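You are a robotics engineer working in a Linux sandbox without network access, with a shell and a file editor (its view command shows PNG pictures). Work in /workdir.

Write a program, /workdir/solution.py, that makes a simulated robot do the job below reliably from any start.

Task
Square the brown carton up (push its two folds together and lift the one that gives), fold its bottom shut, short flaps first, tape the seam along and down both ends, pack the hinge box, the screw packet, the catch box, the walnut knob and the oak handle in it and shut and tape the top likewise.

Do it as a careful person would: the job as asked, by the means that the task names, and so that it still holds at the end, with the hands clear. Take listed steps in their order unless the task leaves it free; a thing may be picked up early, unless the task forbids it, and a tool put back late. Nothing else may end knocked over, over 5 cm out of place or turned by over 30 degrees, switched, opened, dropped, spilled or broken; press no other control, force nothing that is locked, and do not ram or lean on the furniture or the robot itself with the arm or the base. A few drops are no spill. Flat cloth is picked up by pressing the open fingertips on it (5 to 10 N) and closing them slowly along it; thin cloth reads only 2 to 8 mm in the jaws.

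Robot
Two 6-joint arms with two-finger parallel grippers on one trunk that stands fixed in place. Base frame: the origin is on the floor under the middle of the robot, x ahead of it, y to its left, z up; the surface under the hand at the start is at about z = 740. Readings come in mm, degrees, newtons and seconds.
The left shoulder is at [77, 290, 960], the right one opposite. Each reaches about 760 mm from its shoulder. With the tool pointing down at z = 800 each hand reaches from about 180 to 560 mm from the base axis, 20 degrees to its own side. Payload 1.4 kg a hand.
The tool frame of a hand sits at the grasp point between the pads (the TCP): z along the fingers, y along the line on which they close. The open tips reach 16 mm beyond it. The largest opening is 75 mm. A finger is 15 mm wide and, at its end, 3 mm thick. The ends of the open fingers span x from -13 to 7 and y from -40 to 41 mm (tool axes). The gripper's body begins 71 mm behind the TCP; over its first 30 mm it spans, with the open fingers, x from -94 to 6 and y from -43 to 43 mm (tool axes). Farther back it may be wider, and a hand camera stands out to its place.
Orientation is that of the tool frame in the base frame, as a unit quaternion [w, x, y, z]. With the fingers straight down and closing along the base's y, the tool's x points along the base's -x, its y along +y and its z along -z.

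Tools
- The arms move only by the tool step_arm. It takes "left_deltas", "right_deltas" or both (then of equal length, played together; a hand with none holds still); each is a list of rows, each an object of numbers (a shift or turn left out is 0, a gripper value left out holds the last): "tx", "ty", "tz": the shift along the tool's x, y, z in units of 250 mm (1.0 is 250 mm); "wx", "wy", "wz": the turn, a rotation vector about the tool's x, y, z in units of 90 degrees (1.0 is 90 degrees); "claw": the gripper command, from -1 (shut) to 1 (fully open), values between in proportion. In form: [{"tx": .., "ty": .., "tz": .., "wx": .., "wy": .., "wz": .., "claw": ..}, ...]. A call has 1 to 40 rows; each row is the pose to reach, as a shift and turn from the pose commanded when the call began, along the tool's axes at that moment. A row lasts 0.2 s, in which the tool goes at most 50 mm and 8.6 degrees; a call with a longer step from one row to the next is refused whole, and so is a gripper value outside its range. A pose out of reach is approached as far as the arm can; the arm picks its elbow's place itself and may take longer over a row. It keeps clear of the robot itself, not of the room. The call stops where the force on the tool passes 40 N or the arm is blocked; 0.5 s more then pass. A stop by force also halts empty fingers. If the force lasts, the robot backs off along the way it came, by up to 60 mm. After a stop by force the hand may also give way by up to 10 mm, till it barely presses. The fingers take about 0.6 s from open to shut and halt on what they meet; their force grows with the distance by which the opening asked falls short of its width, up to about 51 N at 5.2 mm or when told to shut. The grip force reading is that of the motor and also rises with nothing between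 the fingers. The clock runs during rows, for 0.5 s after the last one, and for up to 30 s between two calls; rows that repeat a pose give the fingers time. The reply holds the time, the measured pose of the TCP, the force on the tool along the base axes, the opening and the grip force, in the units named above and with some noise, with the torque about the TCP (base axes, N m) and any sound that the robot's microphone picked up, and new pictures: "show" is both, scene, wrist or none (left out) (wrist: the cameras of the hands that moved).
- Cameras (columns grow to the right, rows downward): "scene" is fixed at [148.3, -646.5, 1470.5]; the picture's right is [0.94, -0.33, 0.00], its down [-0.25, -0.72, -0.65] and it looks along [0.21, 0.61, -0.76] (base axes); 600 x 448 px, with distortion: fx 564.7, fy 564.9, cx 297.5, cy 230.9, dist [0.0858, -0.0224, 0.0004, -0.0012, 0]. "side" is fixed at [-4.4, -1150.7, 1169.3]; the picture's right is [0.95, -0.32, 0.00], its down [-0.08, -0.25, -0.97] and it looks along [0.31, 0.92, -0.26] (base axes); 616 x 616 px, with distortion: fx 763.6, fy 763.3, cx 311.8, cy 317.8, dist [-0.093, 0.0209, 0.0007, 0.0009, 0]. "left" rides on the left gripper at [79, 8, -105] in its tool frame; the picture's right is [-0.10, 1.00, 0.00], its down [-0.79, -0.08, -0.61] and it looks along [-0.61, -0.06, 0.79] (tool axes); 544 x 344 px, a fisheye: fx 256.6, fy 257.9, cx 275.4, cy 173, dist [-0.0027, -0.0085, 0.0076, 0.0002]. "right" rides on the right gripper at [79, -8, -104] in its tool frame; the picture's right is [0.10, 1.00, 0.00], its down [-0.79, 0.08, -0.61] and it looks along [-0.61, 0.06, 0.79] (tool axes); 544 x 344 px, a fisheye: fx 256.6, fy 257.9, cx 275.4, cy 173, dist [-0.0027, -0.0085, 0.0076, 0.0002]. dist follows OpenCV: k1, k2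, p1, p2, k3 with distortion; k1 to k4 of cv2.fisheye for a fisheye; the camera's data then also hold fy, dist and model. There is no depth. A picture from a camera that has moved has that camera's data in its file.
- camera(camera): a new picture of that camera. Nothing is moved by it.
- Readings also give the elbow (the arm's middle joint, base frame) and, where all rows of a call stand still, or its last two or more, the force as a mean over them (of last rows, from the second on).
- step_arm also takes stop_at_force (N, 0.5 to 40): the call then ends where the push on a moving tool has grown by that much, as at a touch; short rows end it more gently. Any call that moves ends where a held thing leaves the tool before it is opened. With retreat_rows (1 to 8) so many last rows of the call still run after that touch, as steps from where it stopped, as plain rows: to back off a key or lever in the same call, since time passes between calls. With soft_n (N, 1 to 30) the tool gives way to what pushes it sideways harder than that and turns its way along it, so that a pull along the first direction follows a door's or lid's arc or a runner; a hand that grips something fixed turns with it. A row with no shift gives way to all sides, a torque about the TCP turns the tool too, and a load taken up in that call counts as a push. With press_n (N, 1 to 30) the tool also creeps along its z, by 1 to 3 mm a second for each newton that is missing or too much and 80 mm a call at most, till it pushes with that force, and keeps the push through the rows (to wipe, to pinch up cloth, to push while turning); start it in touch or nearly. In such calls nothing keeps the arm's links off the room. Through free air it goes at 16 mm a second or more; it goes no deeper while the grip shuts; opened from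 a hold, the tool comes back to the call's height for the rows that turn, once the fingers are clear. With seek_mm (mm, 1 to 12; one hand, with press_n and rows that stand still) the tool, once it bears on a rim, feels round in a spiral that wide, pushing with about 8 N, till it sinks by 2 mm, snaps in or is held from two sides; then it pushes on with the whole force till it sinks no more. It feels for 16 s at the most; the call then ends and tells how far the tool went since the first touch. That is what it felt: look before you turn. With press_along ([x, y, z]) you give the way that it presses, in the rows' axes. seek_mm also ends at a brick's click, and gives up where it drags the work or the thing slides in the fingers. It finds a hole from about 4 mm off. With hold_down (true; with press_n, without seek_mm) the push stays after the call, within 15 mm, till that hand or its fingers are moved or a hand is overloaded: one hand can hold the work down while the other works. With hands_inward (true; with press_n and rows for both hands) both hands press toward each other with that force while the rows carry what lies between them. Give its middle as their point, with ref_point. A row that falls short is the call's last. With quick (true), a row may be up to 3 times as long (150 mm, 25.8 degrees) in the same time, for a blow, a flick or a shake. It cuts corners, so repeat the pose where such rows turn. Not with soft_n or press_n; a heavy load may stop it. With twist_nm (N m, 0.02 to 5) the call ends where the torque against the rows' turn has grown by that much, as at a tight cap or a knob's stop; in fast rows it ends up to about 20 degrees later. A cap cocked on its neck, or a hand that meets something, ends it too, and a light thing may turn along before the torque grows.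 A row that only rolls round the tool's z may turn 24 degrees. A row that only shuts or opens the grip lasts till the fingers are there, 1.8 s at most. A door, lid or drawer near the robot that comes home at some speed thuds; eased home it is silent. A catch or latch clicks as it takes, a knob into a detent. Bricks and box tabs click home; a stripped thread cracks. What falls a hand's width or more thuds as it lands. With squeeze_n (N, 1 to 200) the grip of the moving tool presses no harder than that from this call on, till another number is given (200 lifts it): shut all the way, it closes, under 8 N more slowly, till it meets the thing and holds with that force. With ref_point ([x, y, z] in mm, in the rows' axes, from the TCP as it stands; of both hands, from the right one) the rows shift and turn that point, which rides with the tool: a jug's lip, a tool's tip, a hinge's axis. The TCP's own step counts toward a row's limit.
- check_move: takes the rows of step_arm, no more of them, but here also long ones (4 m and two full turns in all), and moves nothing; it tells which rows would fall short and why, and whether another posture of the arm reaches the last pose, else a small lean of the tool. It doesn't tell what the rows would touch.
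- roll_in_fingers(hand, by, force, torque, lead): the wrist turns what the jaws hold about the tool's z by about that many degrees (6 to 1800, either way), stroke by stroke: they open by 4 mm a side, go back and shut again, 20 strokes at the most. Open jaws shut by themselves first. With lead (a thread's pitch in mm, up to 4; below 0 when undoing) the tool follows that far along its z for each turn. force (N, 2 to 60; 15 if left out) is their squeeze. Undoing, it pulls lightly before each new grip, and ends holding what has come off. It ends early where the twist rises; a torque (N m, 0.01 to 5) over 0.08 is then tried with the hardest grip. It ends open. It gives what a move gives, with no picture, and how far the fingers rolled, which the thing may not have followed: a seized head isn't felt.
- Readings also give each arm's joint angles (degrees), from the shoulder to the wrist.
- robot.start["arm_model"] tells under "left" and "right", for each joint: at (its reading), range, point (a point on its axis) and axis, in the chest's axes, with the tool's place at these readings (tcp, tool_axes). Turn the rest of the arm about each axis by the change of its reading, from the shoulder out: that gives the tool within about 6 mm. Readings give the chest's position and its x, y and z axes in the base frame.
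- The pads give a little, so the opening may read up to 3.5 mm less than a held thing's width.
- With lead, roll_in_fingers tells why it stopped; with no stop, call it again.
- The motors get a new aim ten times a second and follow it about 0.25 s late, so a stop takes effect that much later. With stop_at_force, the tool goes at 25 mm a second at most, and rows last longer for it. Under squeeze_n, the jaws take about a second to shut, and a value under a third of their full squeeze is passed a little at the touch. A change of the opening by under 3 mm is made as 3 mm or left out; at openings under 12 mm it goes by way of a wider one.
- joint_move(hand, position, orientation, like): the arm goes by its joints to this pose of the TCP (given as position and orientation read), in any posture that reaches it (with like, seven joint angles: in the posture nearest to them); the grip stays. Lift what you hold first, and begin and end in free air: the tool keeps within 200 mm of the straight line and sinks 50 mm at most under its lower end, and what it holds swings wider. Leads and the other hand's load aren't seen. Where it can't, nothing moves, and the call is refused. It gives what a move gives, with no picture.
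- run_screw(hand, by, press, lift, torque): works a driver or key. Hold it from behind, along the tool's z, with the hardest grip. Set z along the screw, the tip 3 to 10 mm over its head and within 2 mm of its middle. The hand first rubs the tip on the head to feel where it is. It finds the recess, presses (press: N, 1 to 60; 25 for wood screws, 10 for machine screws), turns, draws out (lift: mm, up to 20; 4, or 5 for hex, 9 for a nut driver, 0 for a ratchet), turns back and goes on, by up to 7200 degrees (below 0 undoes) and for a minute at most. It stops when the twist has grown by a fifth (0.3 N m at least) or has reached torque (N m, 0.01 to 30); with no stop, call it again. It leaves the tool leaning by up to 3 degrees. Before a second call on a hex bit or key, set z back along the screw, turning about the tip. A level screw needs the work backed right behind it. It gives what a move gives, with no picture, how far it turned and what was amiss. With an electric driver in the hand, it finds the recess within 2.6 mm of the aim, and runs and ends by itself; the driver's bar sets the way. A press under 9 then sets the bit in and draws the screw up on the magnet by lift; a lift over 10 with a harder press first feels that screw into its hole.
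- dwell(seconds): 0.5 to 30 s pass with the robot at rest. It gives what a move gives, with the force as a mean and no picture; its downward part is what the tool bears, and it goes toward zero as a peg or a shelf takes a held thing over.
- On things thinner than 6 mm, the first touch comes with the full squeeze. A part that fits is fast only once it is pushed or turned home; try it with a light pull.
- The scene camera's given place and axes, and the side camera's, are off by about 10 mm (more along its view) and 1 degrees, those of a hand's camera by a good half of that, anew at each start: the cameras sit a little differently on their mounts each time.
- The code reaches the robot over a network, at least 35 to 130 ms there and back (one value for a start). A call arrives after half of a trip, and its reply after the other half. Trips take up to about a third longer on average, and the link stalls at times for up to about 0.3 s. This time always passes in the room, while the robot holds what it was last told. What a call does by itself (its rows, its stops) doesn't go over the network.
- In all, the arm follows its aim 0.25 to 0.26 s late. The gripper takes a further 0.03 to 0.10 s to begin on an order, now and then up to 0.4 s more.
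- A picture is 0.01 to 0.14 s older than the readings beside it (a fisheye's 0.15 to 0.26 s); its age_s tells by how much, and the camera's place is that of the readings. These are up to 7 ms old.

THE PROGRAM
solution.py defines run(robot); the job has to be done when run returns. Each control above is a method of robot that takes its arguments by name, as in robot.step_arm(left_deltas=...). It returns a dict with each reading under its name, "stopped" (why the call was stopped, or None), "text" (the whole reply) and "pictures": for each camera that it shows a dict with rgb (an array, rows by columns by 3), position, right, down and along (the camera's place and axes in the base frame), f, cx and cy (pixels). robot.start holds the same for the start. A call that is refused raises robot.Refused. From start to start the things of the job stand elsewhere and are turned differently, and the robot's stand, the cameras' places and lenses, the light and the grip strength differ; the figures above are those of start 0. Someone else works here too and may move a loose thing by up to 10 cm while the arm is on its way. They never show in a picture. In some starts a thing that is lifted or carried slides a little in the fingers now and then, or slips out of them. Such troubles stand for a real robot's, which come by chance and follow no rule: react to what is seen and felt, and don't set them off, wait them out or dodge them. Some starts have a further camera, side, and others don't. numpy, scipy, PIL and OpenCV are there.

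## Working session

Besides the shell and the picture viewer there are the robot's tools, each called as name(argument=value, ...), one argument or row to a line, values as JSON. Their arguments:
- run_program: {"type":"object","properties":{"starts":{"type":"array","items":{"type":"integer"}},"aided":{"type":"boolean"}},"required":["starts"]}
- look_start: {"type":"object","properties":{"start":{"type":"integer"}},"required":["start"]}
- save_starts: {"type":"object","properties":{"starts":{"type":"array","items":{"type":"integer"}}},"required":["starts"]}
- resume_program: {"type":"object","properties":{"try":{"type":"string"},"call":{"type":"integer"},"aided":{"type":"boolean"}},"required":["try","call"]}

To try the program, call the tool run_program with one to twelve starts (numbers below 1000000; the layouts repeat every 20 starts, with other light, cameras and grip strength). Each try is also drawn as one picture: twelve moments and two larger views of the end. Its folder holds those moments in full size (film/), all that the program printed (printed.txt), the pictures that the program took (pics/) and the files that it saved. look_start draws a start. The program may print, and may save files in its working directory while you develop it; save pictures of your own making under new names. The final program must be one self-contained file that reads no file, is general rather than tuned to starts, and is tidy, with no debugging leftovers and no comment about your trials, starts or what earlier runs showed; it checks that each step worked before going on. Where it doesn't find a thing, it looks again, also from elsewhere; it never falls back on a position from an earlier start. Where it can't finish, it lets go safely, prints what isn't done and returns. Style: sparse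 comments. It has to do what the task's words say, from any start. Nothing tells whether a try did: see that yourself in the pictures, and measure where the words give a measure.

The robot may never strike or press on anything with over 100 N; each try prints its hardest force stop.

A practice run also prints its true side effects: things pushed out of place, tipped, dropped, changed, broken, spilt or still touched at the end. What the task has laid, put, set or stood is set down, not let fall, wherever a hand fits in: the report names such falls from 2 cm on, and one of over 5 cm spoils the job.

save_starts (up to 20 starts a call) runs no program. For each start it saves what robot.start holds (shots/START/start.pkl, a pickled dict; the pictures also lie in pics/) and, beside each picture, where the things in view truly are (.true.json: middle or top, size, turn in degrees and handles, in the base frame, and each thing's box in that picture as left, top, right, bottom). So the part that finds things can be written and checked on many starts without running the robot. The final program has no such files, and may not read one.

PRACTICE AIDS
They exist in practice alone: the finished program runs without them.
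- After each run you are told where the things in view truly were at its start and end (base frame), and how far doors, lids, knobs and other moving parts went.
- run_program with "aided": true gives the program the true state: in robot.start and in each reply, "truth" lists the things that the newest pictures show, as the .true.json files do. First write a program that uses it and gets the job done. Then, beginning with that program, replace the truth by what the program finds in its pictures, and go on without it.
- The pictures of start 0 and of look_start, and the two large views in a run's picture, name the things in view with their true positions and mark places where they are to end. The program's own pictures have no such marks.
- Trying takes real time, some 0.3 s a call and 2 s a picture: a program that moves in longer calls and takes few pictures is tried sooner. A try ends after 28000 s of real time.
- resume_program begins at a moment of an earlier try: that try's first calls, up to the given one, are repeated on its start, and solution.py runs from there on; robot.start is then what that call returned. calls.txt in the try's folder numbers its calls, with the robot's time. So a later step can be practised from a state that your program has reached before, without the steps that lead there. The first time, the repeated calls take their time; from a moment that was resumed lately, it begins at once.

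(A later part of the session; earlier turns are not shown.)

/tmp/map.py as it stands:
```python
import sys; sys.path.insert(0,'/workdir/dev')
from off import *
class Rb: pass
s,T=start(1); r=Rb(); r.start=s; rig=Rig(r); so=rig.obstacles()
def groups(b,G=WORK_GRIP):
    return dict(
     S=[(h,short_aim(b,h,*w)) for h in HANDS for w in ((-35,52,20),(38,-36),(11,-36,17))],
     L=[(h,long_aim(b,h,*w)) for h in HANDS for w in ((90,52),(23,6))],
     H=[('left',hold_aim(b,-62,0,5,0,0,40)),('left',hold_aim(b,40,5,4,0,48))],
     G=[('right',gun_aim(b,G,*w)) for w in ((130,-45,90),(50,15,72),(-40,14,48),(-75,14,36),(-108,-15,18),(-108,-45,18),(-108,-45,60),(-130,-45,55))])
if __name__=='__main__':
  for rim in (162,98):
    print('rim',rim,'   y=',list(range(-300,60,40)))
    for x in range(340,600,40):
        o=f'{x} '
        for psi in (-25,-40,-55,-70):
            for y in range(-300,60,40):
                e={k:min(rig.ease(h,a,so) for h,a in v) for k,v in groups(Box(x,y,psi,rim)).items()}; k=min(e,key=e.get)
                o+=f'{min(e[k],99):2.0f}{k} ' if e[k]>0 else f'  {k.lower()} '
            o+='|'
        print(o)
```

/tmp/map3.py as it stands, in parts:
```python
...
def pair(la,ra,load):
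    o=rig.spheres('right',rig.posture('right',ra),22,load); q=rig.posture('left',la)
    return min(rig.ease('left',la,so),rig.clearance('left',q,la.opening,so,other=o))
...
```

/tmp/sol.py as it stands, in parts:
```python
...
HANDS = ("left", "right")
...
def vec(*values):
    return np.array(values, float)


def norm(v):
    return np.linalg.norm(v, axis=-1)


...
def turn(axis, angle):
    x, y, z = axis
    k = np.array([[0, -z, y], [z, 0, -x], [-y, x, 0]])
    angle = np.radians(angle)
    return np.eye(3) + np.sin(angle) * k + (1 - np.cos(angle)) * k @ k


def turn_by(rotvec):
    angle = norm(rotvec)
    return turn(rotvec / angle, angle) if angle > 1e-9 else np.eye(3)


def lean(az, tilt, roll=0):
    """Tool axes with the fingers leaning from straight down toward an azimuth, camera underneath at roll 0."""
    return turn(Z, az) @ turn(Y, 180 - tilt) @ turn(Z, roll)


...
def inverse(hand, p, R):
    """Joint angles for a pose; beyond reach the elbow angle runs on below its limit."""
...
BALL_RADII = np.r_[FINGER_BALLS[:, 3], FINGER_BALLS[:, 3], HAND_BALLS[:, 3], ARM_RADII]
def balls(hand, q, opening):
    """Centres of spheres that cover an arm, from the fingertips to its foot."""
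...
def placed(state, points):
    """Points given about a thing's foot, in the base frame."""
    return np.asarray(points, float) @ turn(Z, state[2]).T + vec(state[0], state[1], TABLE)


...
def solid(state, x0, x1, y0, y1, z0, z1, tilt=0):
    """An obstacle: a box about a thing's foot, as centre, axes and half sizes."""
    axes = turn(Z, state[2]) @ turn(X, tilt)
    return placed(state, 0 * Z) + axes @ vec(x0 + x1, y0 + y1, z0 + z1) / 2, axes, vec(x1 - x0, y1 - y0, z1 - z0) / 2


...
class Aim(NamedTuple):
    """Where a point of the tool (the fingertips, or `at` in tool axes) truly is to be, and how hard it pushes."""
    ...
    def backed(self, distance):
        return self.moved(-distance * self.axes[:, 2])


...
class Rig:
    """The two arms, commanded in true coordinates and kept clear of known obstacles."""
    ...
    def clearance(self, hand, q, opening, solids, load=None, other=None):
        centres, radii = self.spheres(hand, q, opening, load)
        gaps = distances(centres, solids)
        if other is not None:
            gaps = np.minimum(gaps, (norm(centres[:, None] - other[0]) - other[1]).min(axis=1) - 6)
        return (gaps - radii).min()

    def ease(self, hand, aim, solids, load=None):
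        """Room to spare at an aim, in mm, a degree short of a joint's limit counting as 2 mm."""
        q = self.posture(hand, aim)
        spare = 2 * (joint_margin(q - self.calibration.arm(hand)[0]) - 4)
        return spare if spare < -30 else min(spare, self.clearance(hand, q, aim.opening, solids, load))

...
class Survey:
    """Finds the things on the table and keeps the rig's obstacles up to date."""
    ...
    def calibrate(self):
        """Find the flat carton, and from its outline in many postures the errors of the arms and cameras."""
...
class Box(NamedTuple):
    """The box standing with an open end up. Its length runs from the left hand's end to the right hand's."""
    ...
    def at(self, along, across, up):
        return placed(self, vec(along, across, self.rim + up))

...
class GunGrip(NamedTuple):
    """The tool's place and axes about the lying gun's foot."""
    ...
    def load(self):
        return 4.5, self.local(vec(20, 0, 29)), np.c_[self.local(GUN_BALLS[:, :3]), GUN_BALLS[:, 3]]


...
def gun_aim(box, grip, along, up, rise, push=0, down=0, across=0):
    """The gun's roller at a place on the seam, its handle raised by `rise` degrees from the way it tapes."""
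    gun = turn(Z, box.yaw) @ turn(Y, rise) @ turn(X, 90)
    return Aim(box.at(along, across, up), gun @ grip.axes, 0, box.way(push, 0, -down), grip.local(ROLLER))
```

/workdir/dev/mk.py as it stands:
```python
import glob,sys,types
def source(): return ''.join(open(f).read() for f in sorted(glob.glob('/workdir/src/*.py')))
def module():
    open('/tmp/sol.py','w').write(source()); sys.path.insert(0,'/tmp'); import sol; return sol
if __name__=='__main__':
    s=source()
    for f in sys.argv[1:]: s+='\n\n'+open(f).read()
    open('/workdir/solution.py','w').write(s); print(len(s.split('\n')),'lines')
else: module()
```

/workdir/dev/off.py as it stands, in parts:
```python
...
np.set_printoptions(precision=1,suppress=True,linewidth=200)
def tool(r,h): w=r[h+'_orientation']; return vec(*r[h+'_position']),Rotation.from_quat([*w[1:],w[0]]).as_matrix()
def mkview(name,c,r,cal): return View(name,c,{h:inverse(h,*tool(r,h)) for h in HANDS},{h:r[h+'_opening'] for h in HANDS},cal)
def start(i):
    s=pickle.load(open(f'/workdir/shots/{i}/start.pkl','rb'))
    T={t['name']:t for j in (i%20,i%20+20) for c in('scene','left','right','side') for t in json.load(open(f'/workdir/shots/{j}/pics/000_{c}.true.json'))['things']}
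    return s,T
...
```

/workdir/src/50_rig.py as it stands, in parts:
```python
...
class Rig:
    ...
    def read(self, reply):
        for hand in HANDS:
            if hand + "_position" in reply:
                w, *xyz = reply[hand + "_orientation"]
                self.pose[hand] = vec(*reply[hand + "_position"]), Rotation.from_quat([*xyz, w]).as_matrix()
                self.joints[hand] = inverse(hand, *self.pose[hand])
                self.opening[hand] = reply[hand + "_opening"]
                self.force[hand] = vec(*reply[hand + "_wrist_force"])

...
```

View /workdir/v/m.png

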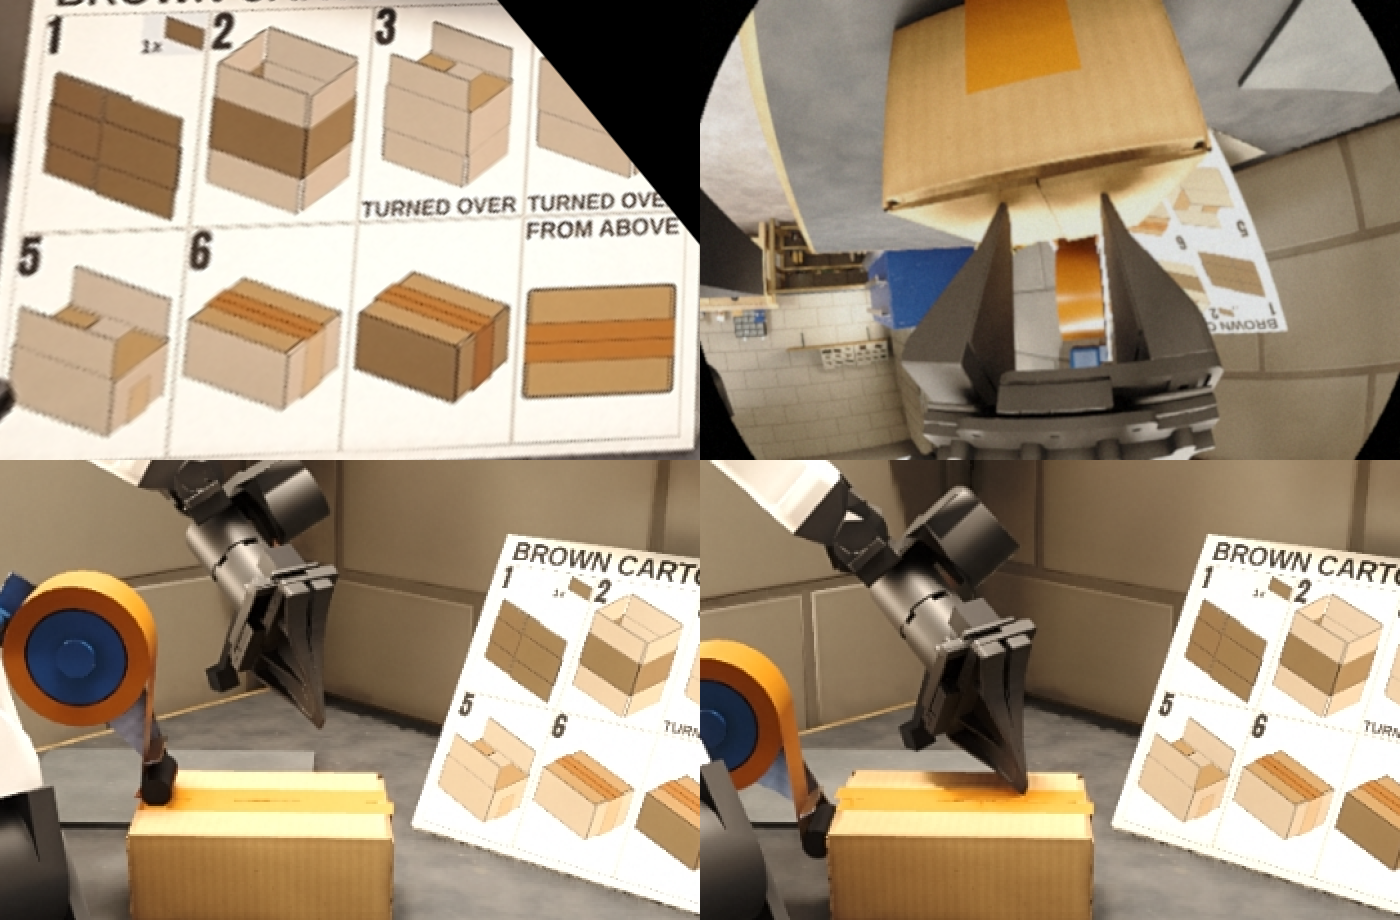

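```bash
cd /workdir && grep -h -o -E "^[0-9]+ go|heard.*" runs/060_start1/printed.txt | tail -9 | tr '\n' ' '; cat > /tmp/map5.py <<'E'
import sys; sys.path.insert(0,'/tmp')
from map3 import *
ys=range(-300,0,40)
def score(b,G,e0=32,dz=-46):
    g=[gun_aim(b,G,*w) for w in ((130,-45,90),(50,15,72),(-75,14,42),(-108,-15,e0),(-108,dz,e0),(-108,dz,62))]
    return dict(G=min(rig.ease('right',a,so,G.load) for a in g),
      H=max(min(pair(Aim(b.at(45,30,4),lean(b.yaw-s,58),0),a,G.load) for a in g[2:]) for s in (35,43,50)),
      T=pair(Aim(b.at(-62,0,4),lean(b.yaw,52),40),g[1],G.load),
      L=min(min(rig.ease('left',Aim(b.at(0,c,z),lean(b.yaw-43,58),0),so) for c,z in ((90,52),(23,6))),
            min(rig.ease('right',Aim(b.at(0,-c,z),lean(b.yaw+90,58),75),so) for c,z in ((90,52),(23,6)))),
      S=min(rig.ease(h,a,so) for h,a in groups(b)['S']))
for rim,tilt in ((98,16),(162,16)):
    G=GunGrip(vec(-55,-17,25),lean(0,tilt,180)); print(rim,'tilt',tilt,list(ys))
    for x in range(340,500,30):
        o=f'{x} '
        for psi in (-34,-40,-46,-52):
            for y in ys:
                e=score(Box(x,y,psi,rim),G); k=min(e,key=e.get)
                o+=f'{min(e[k],99):2.0f}{k} ' if e[k]>0 else f'  {k.lower()} '
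            o+='|'
        print(o)
E
python3 /tmp/map5.py
```

```text
heard: rip 262 go heard: snap, rip 264 go heard: rip, rip 268 go heard: rip, rip, rip, rip 273 go heard: rip ; hardest press of base, trunk or arm so far: 40 N ; stopped in row 9 (right hand): the arm was blocked (forearm on the robot's body); the commanded pose is now the measured one 98 tilt 16 [-300, -260, -220, -180, -140, -100, -60, -20]
340   s   s   s   s   s   g   g   g |  g   s   s   s   g   g   g   g |  s   s   g   g   g   g   g   g | 2G  2S  2L   l  1G   g  1G  2S |
370   s   s   s   s   s   s   s   g |  g   g   s   s  0S  6S  1G  0G |  g   g  8S 11S 11S 11S 10G 11S |  h  8L  8L  8L  8L  8L  8L  2H |
400   g   g   g   s   s   s  4S 14S |  g   g   g  3S  9S 14G 14G 14G |  h   g 12G 14G 14G 14G 14G 13H |  h   h 14G 14G 14G 13H 14H   h |
430   g   g   g   s   s  5S 14S 16G |  h   g   g 11S 17S 17G 17G 17G |  h   h 13H 20G 20G 20G 16H 14H |  h   h   h  6H  4H   h   h   h |
460   h   g   g   g  6S 13S   s   s |  h   h   g 16G 24S 25S 25S  3S |  h   h   h 15H 14H 10H  5H  3H |  h   h   l   l   h   h   h   h |
490   h   h   s   s   s   s   s   s |  h   h   h   s   s   s   s   s |  h   h   h   l   h   h   s   s |  h   l   l   l   l   h   h   h |
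162 tilt 16 [-300, -260, -220, -180, -140, -100, -60, -20]
340   s   s   s   s   s   g   g   g |  s   s   s   s   g   g   g   g |  s   s   g   g   g   g   g   g |  h 13G  3G  4G  1G   g   h   h |
370   s   s   s   s   s   s   s   g |  s   s   s   s  0S  6S  1G  0G |  h  4S  8S 13S 19S 11G 10G   h |  h  5H 16H 20H 19H  9H   h   h |
400   s   s   s   s   s   s  4S 12S |  h   s   s  3S  9S 16S 24S 12H |  h  1H 16S 21S 27S 23H 12H   h |  h   h  1H  5H 10H   h   h   h |
430   h   s   s   s   s  1S   s   s |  h   h  5S 11S 15S 15S 11S   s |  h   h  4H 16H 14H 13H  0H   h |  h   l   l   h   h   h   h   h |
460   h   s   s   s   s   s   s   s |  h   h   s   s   s   s   s   s |  h   h   h  1H   h   h   s   s |  h   l   l   l   h   h   h   h |
490   h   s   s   s   s   s   s   s |  h   h   s   s   s   s   s   s |  h   h   l   l   s   s   s   s |  l   l   l   l   l   l   l   s |
```

```bash
cd /workdir && cat > /tmp/map6.py <<'E'
import sys; sys.path.insert(0,'/tmp')
from map import *
old=pickle.load(open('/tmp/first.pkl','rb'))
def R(k,y,s,roll): return turn(Z,y+90)@turn(Y,-k)@turn(X,-s)@lean(0,0,roll)
W=Box(405,-140,-46,162)
for i in range(20):
    f,t,p,_,T=old[i]; so2=so+[solid(p,-212,212,0,150,-20,284,-20)]
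    yaw=f[2]; P=lambda u,z:placed(f,vec(u,0,z))
    sq=[rig.ease('left',Aim(P(-95,12),lean(yaw,42,-90),0),so2)]+[rig.ease('right',Aim(P(u,z),lean(yaw+180,k,90),w),so2) for u,z,k,w in ((222,12,42,0),(92,130,42,0),(10,70,20,36))]
    o=f'{i} {f.round()} sq{np.round(sq)} '
    for h in HANDS:
        res=[]
        for k,s,roll,u in itertools.product((45,55,70),(-40,-20,0,20,35,50),(90,-90),(-30,0,30)):
            A=[Aim(placed(f,vec(u,-105,132)),R(k,yaw,s,roll),60,at=0*Z),Aim(W.at(u,66,45),R(0,W.yaw,s,roll),0,at=0*Z),Aim(W.at(u,66,80),R(0,W.yaw,s,roll),0,at=0*Z)]
            A.append(A[0].backed(45)); res.append((round(min(rig.ease(h,a,so2) for a in A)),k,s,roll,u))
        o+=f'{h[0]}{max(res)} '+(str([r[0] for r in res if r[1:4]==(55,35,90)]) if h=='left' else '')
    print(o)
E
python3 /tmp/map6.py | sed 's/  */ /g'
```

```text
0 [ 328. -123. -79.] sq[10. 10. 43. 63.] l(-5, 45, 50, 90, 30) [-15, -9, -29]r(-8, 45, 20, -90, 30) 
1 [ 416. -118. -92.] sq[10. 10. 57. 63.] l(56, 45, 50, 90, 0) [39, 36, -29]r(24, 55, 35, -90, 30) 
2 [ 393. -120. -76.] sq[10. 1. 20. 63.] l(32, 45, 35, 90, 0) [13, 15, -29]r(24, 45, 35, -90, 30) 
3 [ 392. -117. -91.] sq[10. 10. 60. 63.] l(37, 45, 50, 90, -30) [21, 20, -29]r(24, 45, 35, -90, 30) 
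4 [ 355. -199. -98.] sq[10. 10. 52. 63.] l(20, 45, 50, 90, -30) [7, 5, -29]r(16, 45, 35, -90, 0) 
5 [ 409. -116. -78.] sq[10. 3. 21. 63.] l(45, 45, 50, 90, 30) [22, 27, -29]r(24, 55, 35, -90, 30) 
6 [ 450. -166. -58.] sq[ 10. -270. -113. 25.] l(73, 45, 50, 90, 30) [46, 26, -43]r(35, 45, 50, -90, 30) 
7 [ 342. -196. -151.] sq[-289. -75. 11. 55.] l(29, 70, 35, 90, 0) [9, 20, -29]r(-11, 45, 0, -90, 0) 
8 [ 454. -180. -91.] sq[10. 6. 24. 63.] l(84, 45, 50, 90, 0) [60, 36, -29]r(24, 55, 35, -90, 30) 
9 [329. -48. -64.] sq[-10. 10. 30. 63.] l(2, 45, 35, 90, 0) [-11, -9, -29]r(-8, 45, 20, -90, 30) 
10 [ 390. -180. -111.] sq[10. 10. 84. 63.] l(55, 45, 50, 90, -30) [32, 25, -29]r(11, 55, 20, -90, 30) 
11 [ 401. -113. -78.] sq[10. 10. 25. 63.] l(38, 45, 50, 90, 30) [17, 21, -29]r(24, 55, 35, -90, 30) 
12 [ 386. -135. -106.] sq[10. 10. 85. 63.] l(44, 45, 50, 90, 0) [25, 22, -29]r(11, 55, 20, -90, 30) 
13 [ 461. -198. -104.] sq[-66. 10. 55. 63.] l(96, 45, 50, 90, 0) [71, 36, -29]r(24, 55, 35, -90, 30) 
14 [ 403. -205. -74.] sq[ 10. -77. -14. 59.] l(39, 45, 50, 90, 30) [16, 22, -29]r(35, 45, 50, -90, 30) 
15 [ 390. -119. -77.] sq[10. 10. 25. 63.] l(31, 45, 35, 90, 0) [12, 14, -29]r(24, 45, 35, -90, 30) 
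16 [282. -50. -90.] sq[10. 10. 79. 56.] l(-19, 45, 35, 90, 0) [-25, -25, -29]r(-20, 45, 0, -90, 30) 
17 [ 418. -154. -100.] sq[10. 10. 65. 63.] l(59, 45, 50, 90, 0) [43, 36, -29]r(18, 45, 35, -90, 30) 
18 [ 455. -145. -86.] sq[10. -6. 18. 60.] l(83, 45, 50, 90, 0) [59, 36, -29]r(24, 55, 35, -90, 30) 
19 [ 364. -167. -84.] sq[10. 10. 34. 63.] l(16, 45, 50, 90, 30) [4, 5, -29]r(13, 45, 35, -90, 30) 
```

```bash
cd /workdir && sed -E 's/ +/ /g; s/C \[.*tilt[0-9]+//; s/[bflr][bt]f=[-0-9?]+ //g' runs/048_start1/printed.txt | cut -c1-140 | head -24; grep -l "^(3, 12)" runs/*/printed.txt | tr '\n' ' '
```

```text
2 go l p[428.5 7.2 758.3] e[-1. -1.3 16.4] er[-0.6 0.7 0. ] F[0.8 0.3 0.1] o0.0 g38.8 q[24 56 86 20 50 27] stopped in row 15 (left hand): th
3 go r p[ 408.4 -370.2 760. ] e[-1.3 -0.8 18.1] er[ 0.2 0.4 -0.3] F[ 1.2 -0.7 -0.5] o0.0 g38.3 q[-26 59 80 61 52 -29] stopped in row 16 (rig
touch 6.647216405357767 8.144946359456526
pre L [-1.4 4.8 3.7] R [ 2.1 -6.5 1. ]  bw=178 lw=2 rw=2 
(3, 12) L [4.9 9.2 4.5] R [ 0.3 -11. 0.5]  bw=177 lw=3 rw=3 
[-0. -2.3 8.2] [-1.6 5.4 15.1]
(3, 18) L [-0.9 14.9 5.6] R [ -2. -14.9 0.4]  bw=177 lw=3 rw=3 
[-0.9 -3.8 8.1] [-1.4 7. 17. ]
(3, 24) L [-1.2 19.7 6.8] R [ -1.1 -18.8 0.6]  bw=175 lw=5 rw=5 
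[-1.5 -5.1 8.7] [-1.4 8.3 21.6]
30 L [-0.1 10.6 3.9] R [ 2.4 -10. 0.4]  bw=150 lw=30 rw=30 
86 L [2.8 2.4 3.1] R [ 1.3 -2. 2.3]  bw=91 lw=89 rw=89 
cradle L [4.7 3.2 3.5] R [ 0.3 -2.5 4.6]  bw=60 lw=120 rw=120 
140 L [ 1.9 0. -0.3] R [-0.8 -8.5 25. ]  bw=45 lw=135 rw=135 
free L [ 1.5 -0.2 -0.3] R [ 0. -0.5 -0.7]  bw=89 lw=91 rw=91 
## call 24 squared
pinch L [-0.6 0.8 4.8] R [ 1.6 -0.3 0.2]  bw=92 lw=88 rw=88 
hang L [ 1.5 -1.6 1.5] R [ 0.7 -0.5 0.2]  bw=91 lw=89 rw=89 
down L [-1.5 2.6 13.6] R [ 0.7 -0.5 0. ]  bw=94 lw=86 rw=86 
l p[440. -29.9 959.1] e[ 5.7 -2.3 12.1] er[-0.9 -2.3 0.1] F[-1.5 2.6 13.6] o3.1 g23.4 q[41 27 81 35 90 -1]
standing L [ 0. -1. -1.] R [1.9 0.3 1. ]  bw=94 lw=86 rw=86 
## call 35 standing
box [408.5 -84.8 740. ] -44.2 []
runs/048_start1/printed.txt 
```

```bash
cd /workdir && python3 - <<'E'
import cv2,glob,numpy as np
d='runs/060_start1/pics/'; L=sorted(glob.glob(d+'*_left.png'))
ims=[cv2.imread(x) for x in (d+'299_right.png',L[0],L[1])]
cv2.imwrite('v/m.png',cv2.resize(np.hstack(ims),None,fx=.9,fy=.9,interpolation=cv2.INTER_AREA))
E
```

```text
(no output)
```

View /workdir/v/m.png

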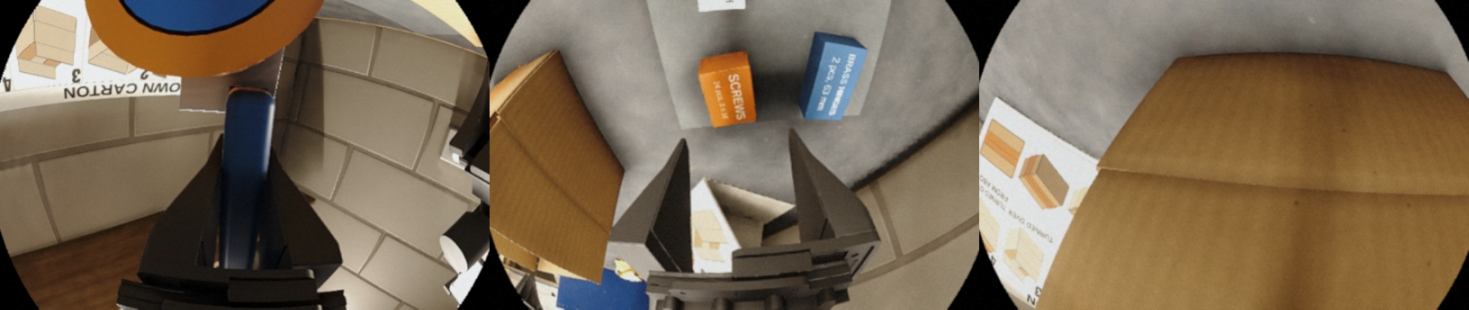

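```bash
cd /workdir && cat > dev/fake.py <<'E'
from off import *
class Fake:
    """kinematic robot without pictures"""
    class Refused(Exception): pass
    def __init__(s,start): s.start=start; s.P={h:tool(start,h) for h in HANDS}; s.o={h:75 for h in HANDS}; s.n=0; s.rows=0; s.log=[]
    def reply(s):
        r=dict(text='heard: snap',stopped=None); s.n+=1
        for h,(p,R) in s.P.items():
            x,y,z,w=Rotation.from_matrix(R).as_quat(); r.update({h+'_position':p,h+'_orientation':[w,x,y,z],h+'_opening':s.o[h],h+'_wrist_force':[0,0,0]})
        return r
    def step_arm(s,**k):
        L={}
        for h in HANDS:
            p0,R0=s.P[h]
            for r in k.get(h+'_deltas',[]):
                s.P[h]=p0+R0@vec(r['tx'],r['ty'],r['tz'])*250,R0@turn_by(90*vec(r['wx'],r['wy'],r['wz'])); s.o[h]=37.5*(r['claw']+1); L.setdefault(h,[]).append(inverse(h,*s.P[h]))
        s.rows+=max(map(len,L.values())); s.log.append(L); return s.reply()
    def dwell(s,**k): return s.reply()
    def camera(s,camera): s.n+=1; return s.start
E
cat > /tmp/t12.py <<'E'
import sys; sys.path.insert(0,'/workdir/dev')
from fake import *
sol.find_mount=lambda v:np.zeros(3)
for i in (4,10,2,3,8):
    r=Fake(start(i)[0]); rig=Rig(r); S=Survey(rig)
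    try: S.calibrate()
    except Exception as e: print(e)
    o=[]
    for n,L in enumerate(r.log):
        for h,Q in L.items():
            best=[]
            for k,q in enumerate(Q):
                c=balls(h,q,75); g=norm(c[:20,None]-c[-5:])-BALL_RADII[:20,None]-BALL_RADII[-5:]
                best.append((round(g.min()),k+1,[int(x) for x in np.unravel_index(g.argmin(),g.shape)],q.round().tolist(),round(rig.clearance(h,q,75,rig.room['body']))))
            if min(best)[0]<45 or min(b[-1] for b in best)<22: print(i,n,h,min(best),min(best,key=lambda b:b[-1])[1::3])
E
python3 /tmp/t12.py
```

```text
4 15 right (28, 11, [12, 3], [20.0, -53.0, 158.0, 43.0, -5.0, -78.0], 58) (11, 58)
4 16 right (-56, 19, [17, 3], [29.0, -41.0, 152.0, 45.0, -18.0, 7.0], 55) (9, 46)
4 17 right (37, 1, [17, 3], [29.0, -32.0, 147.0, 44.0, -22.0, 49.0], 69) (1, 69)
10 15 right (-28, 24, [17, 3], [-1.0, -35.0, 147.0, 42.0, 9.0, 2.0], 88) (30, 72)
10 16 right (12, 1, [17, 3], [-4.0, -47.0, 153.0, 40.0, 10.0, 32.0], 71) (1, 71)
3 15 right (13, 20, [17, 3], [14.0, -27.0, 138.0, 42.0, 5.0, 5.0], 114) (36, 66)
8 15 right (44, 10, [17, 3], [4.0, -24.0, 142.0, 24.0, 3.0, -4.0], 81) (9, 81)
```

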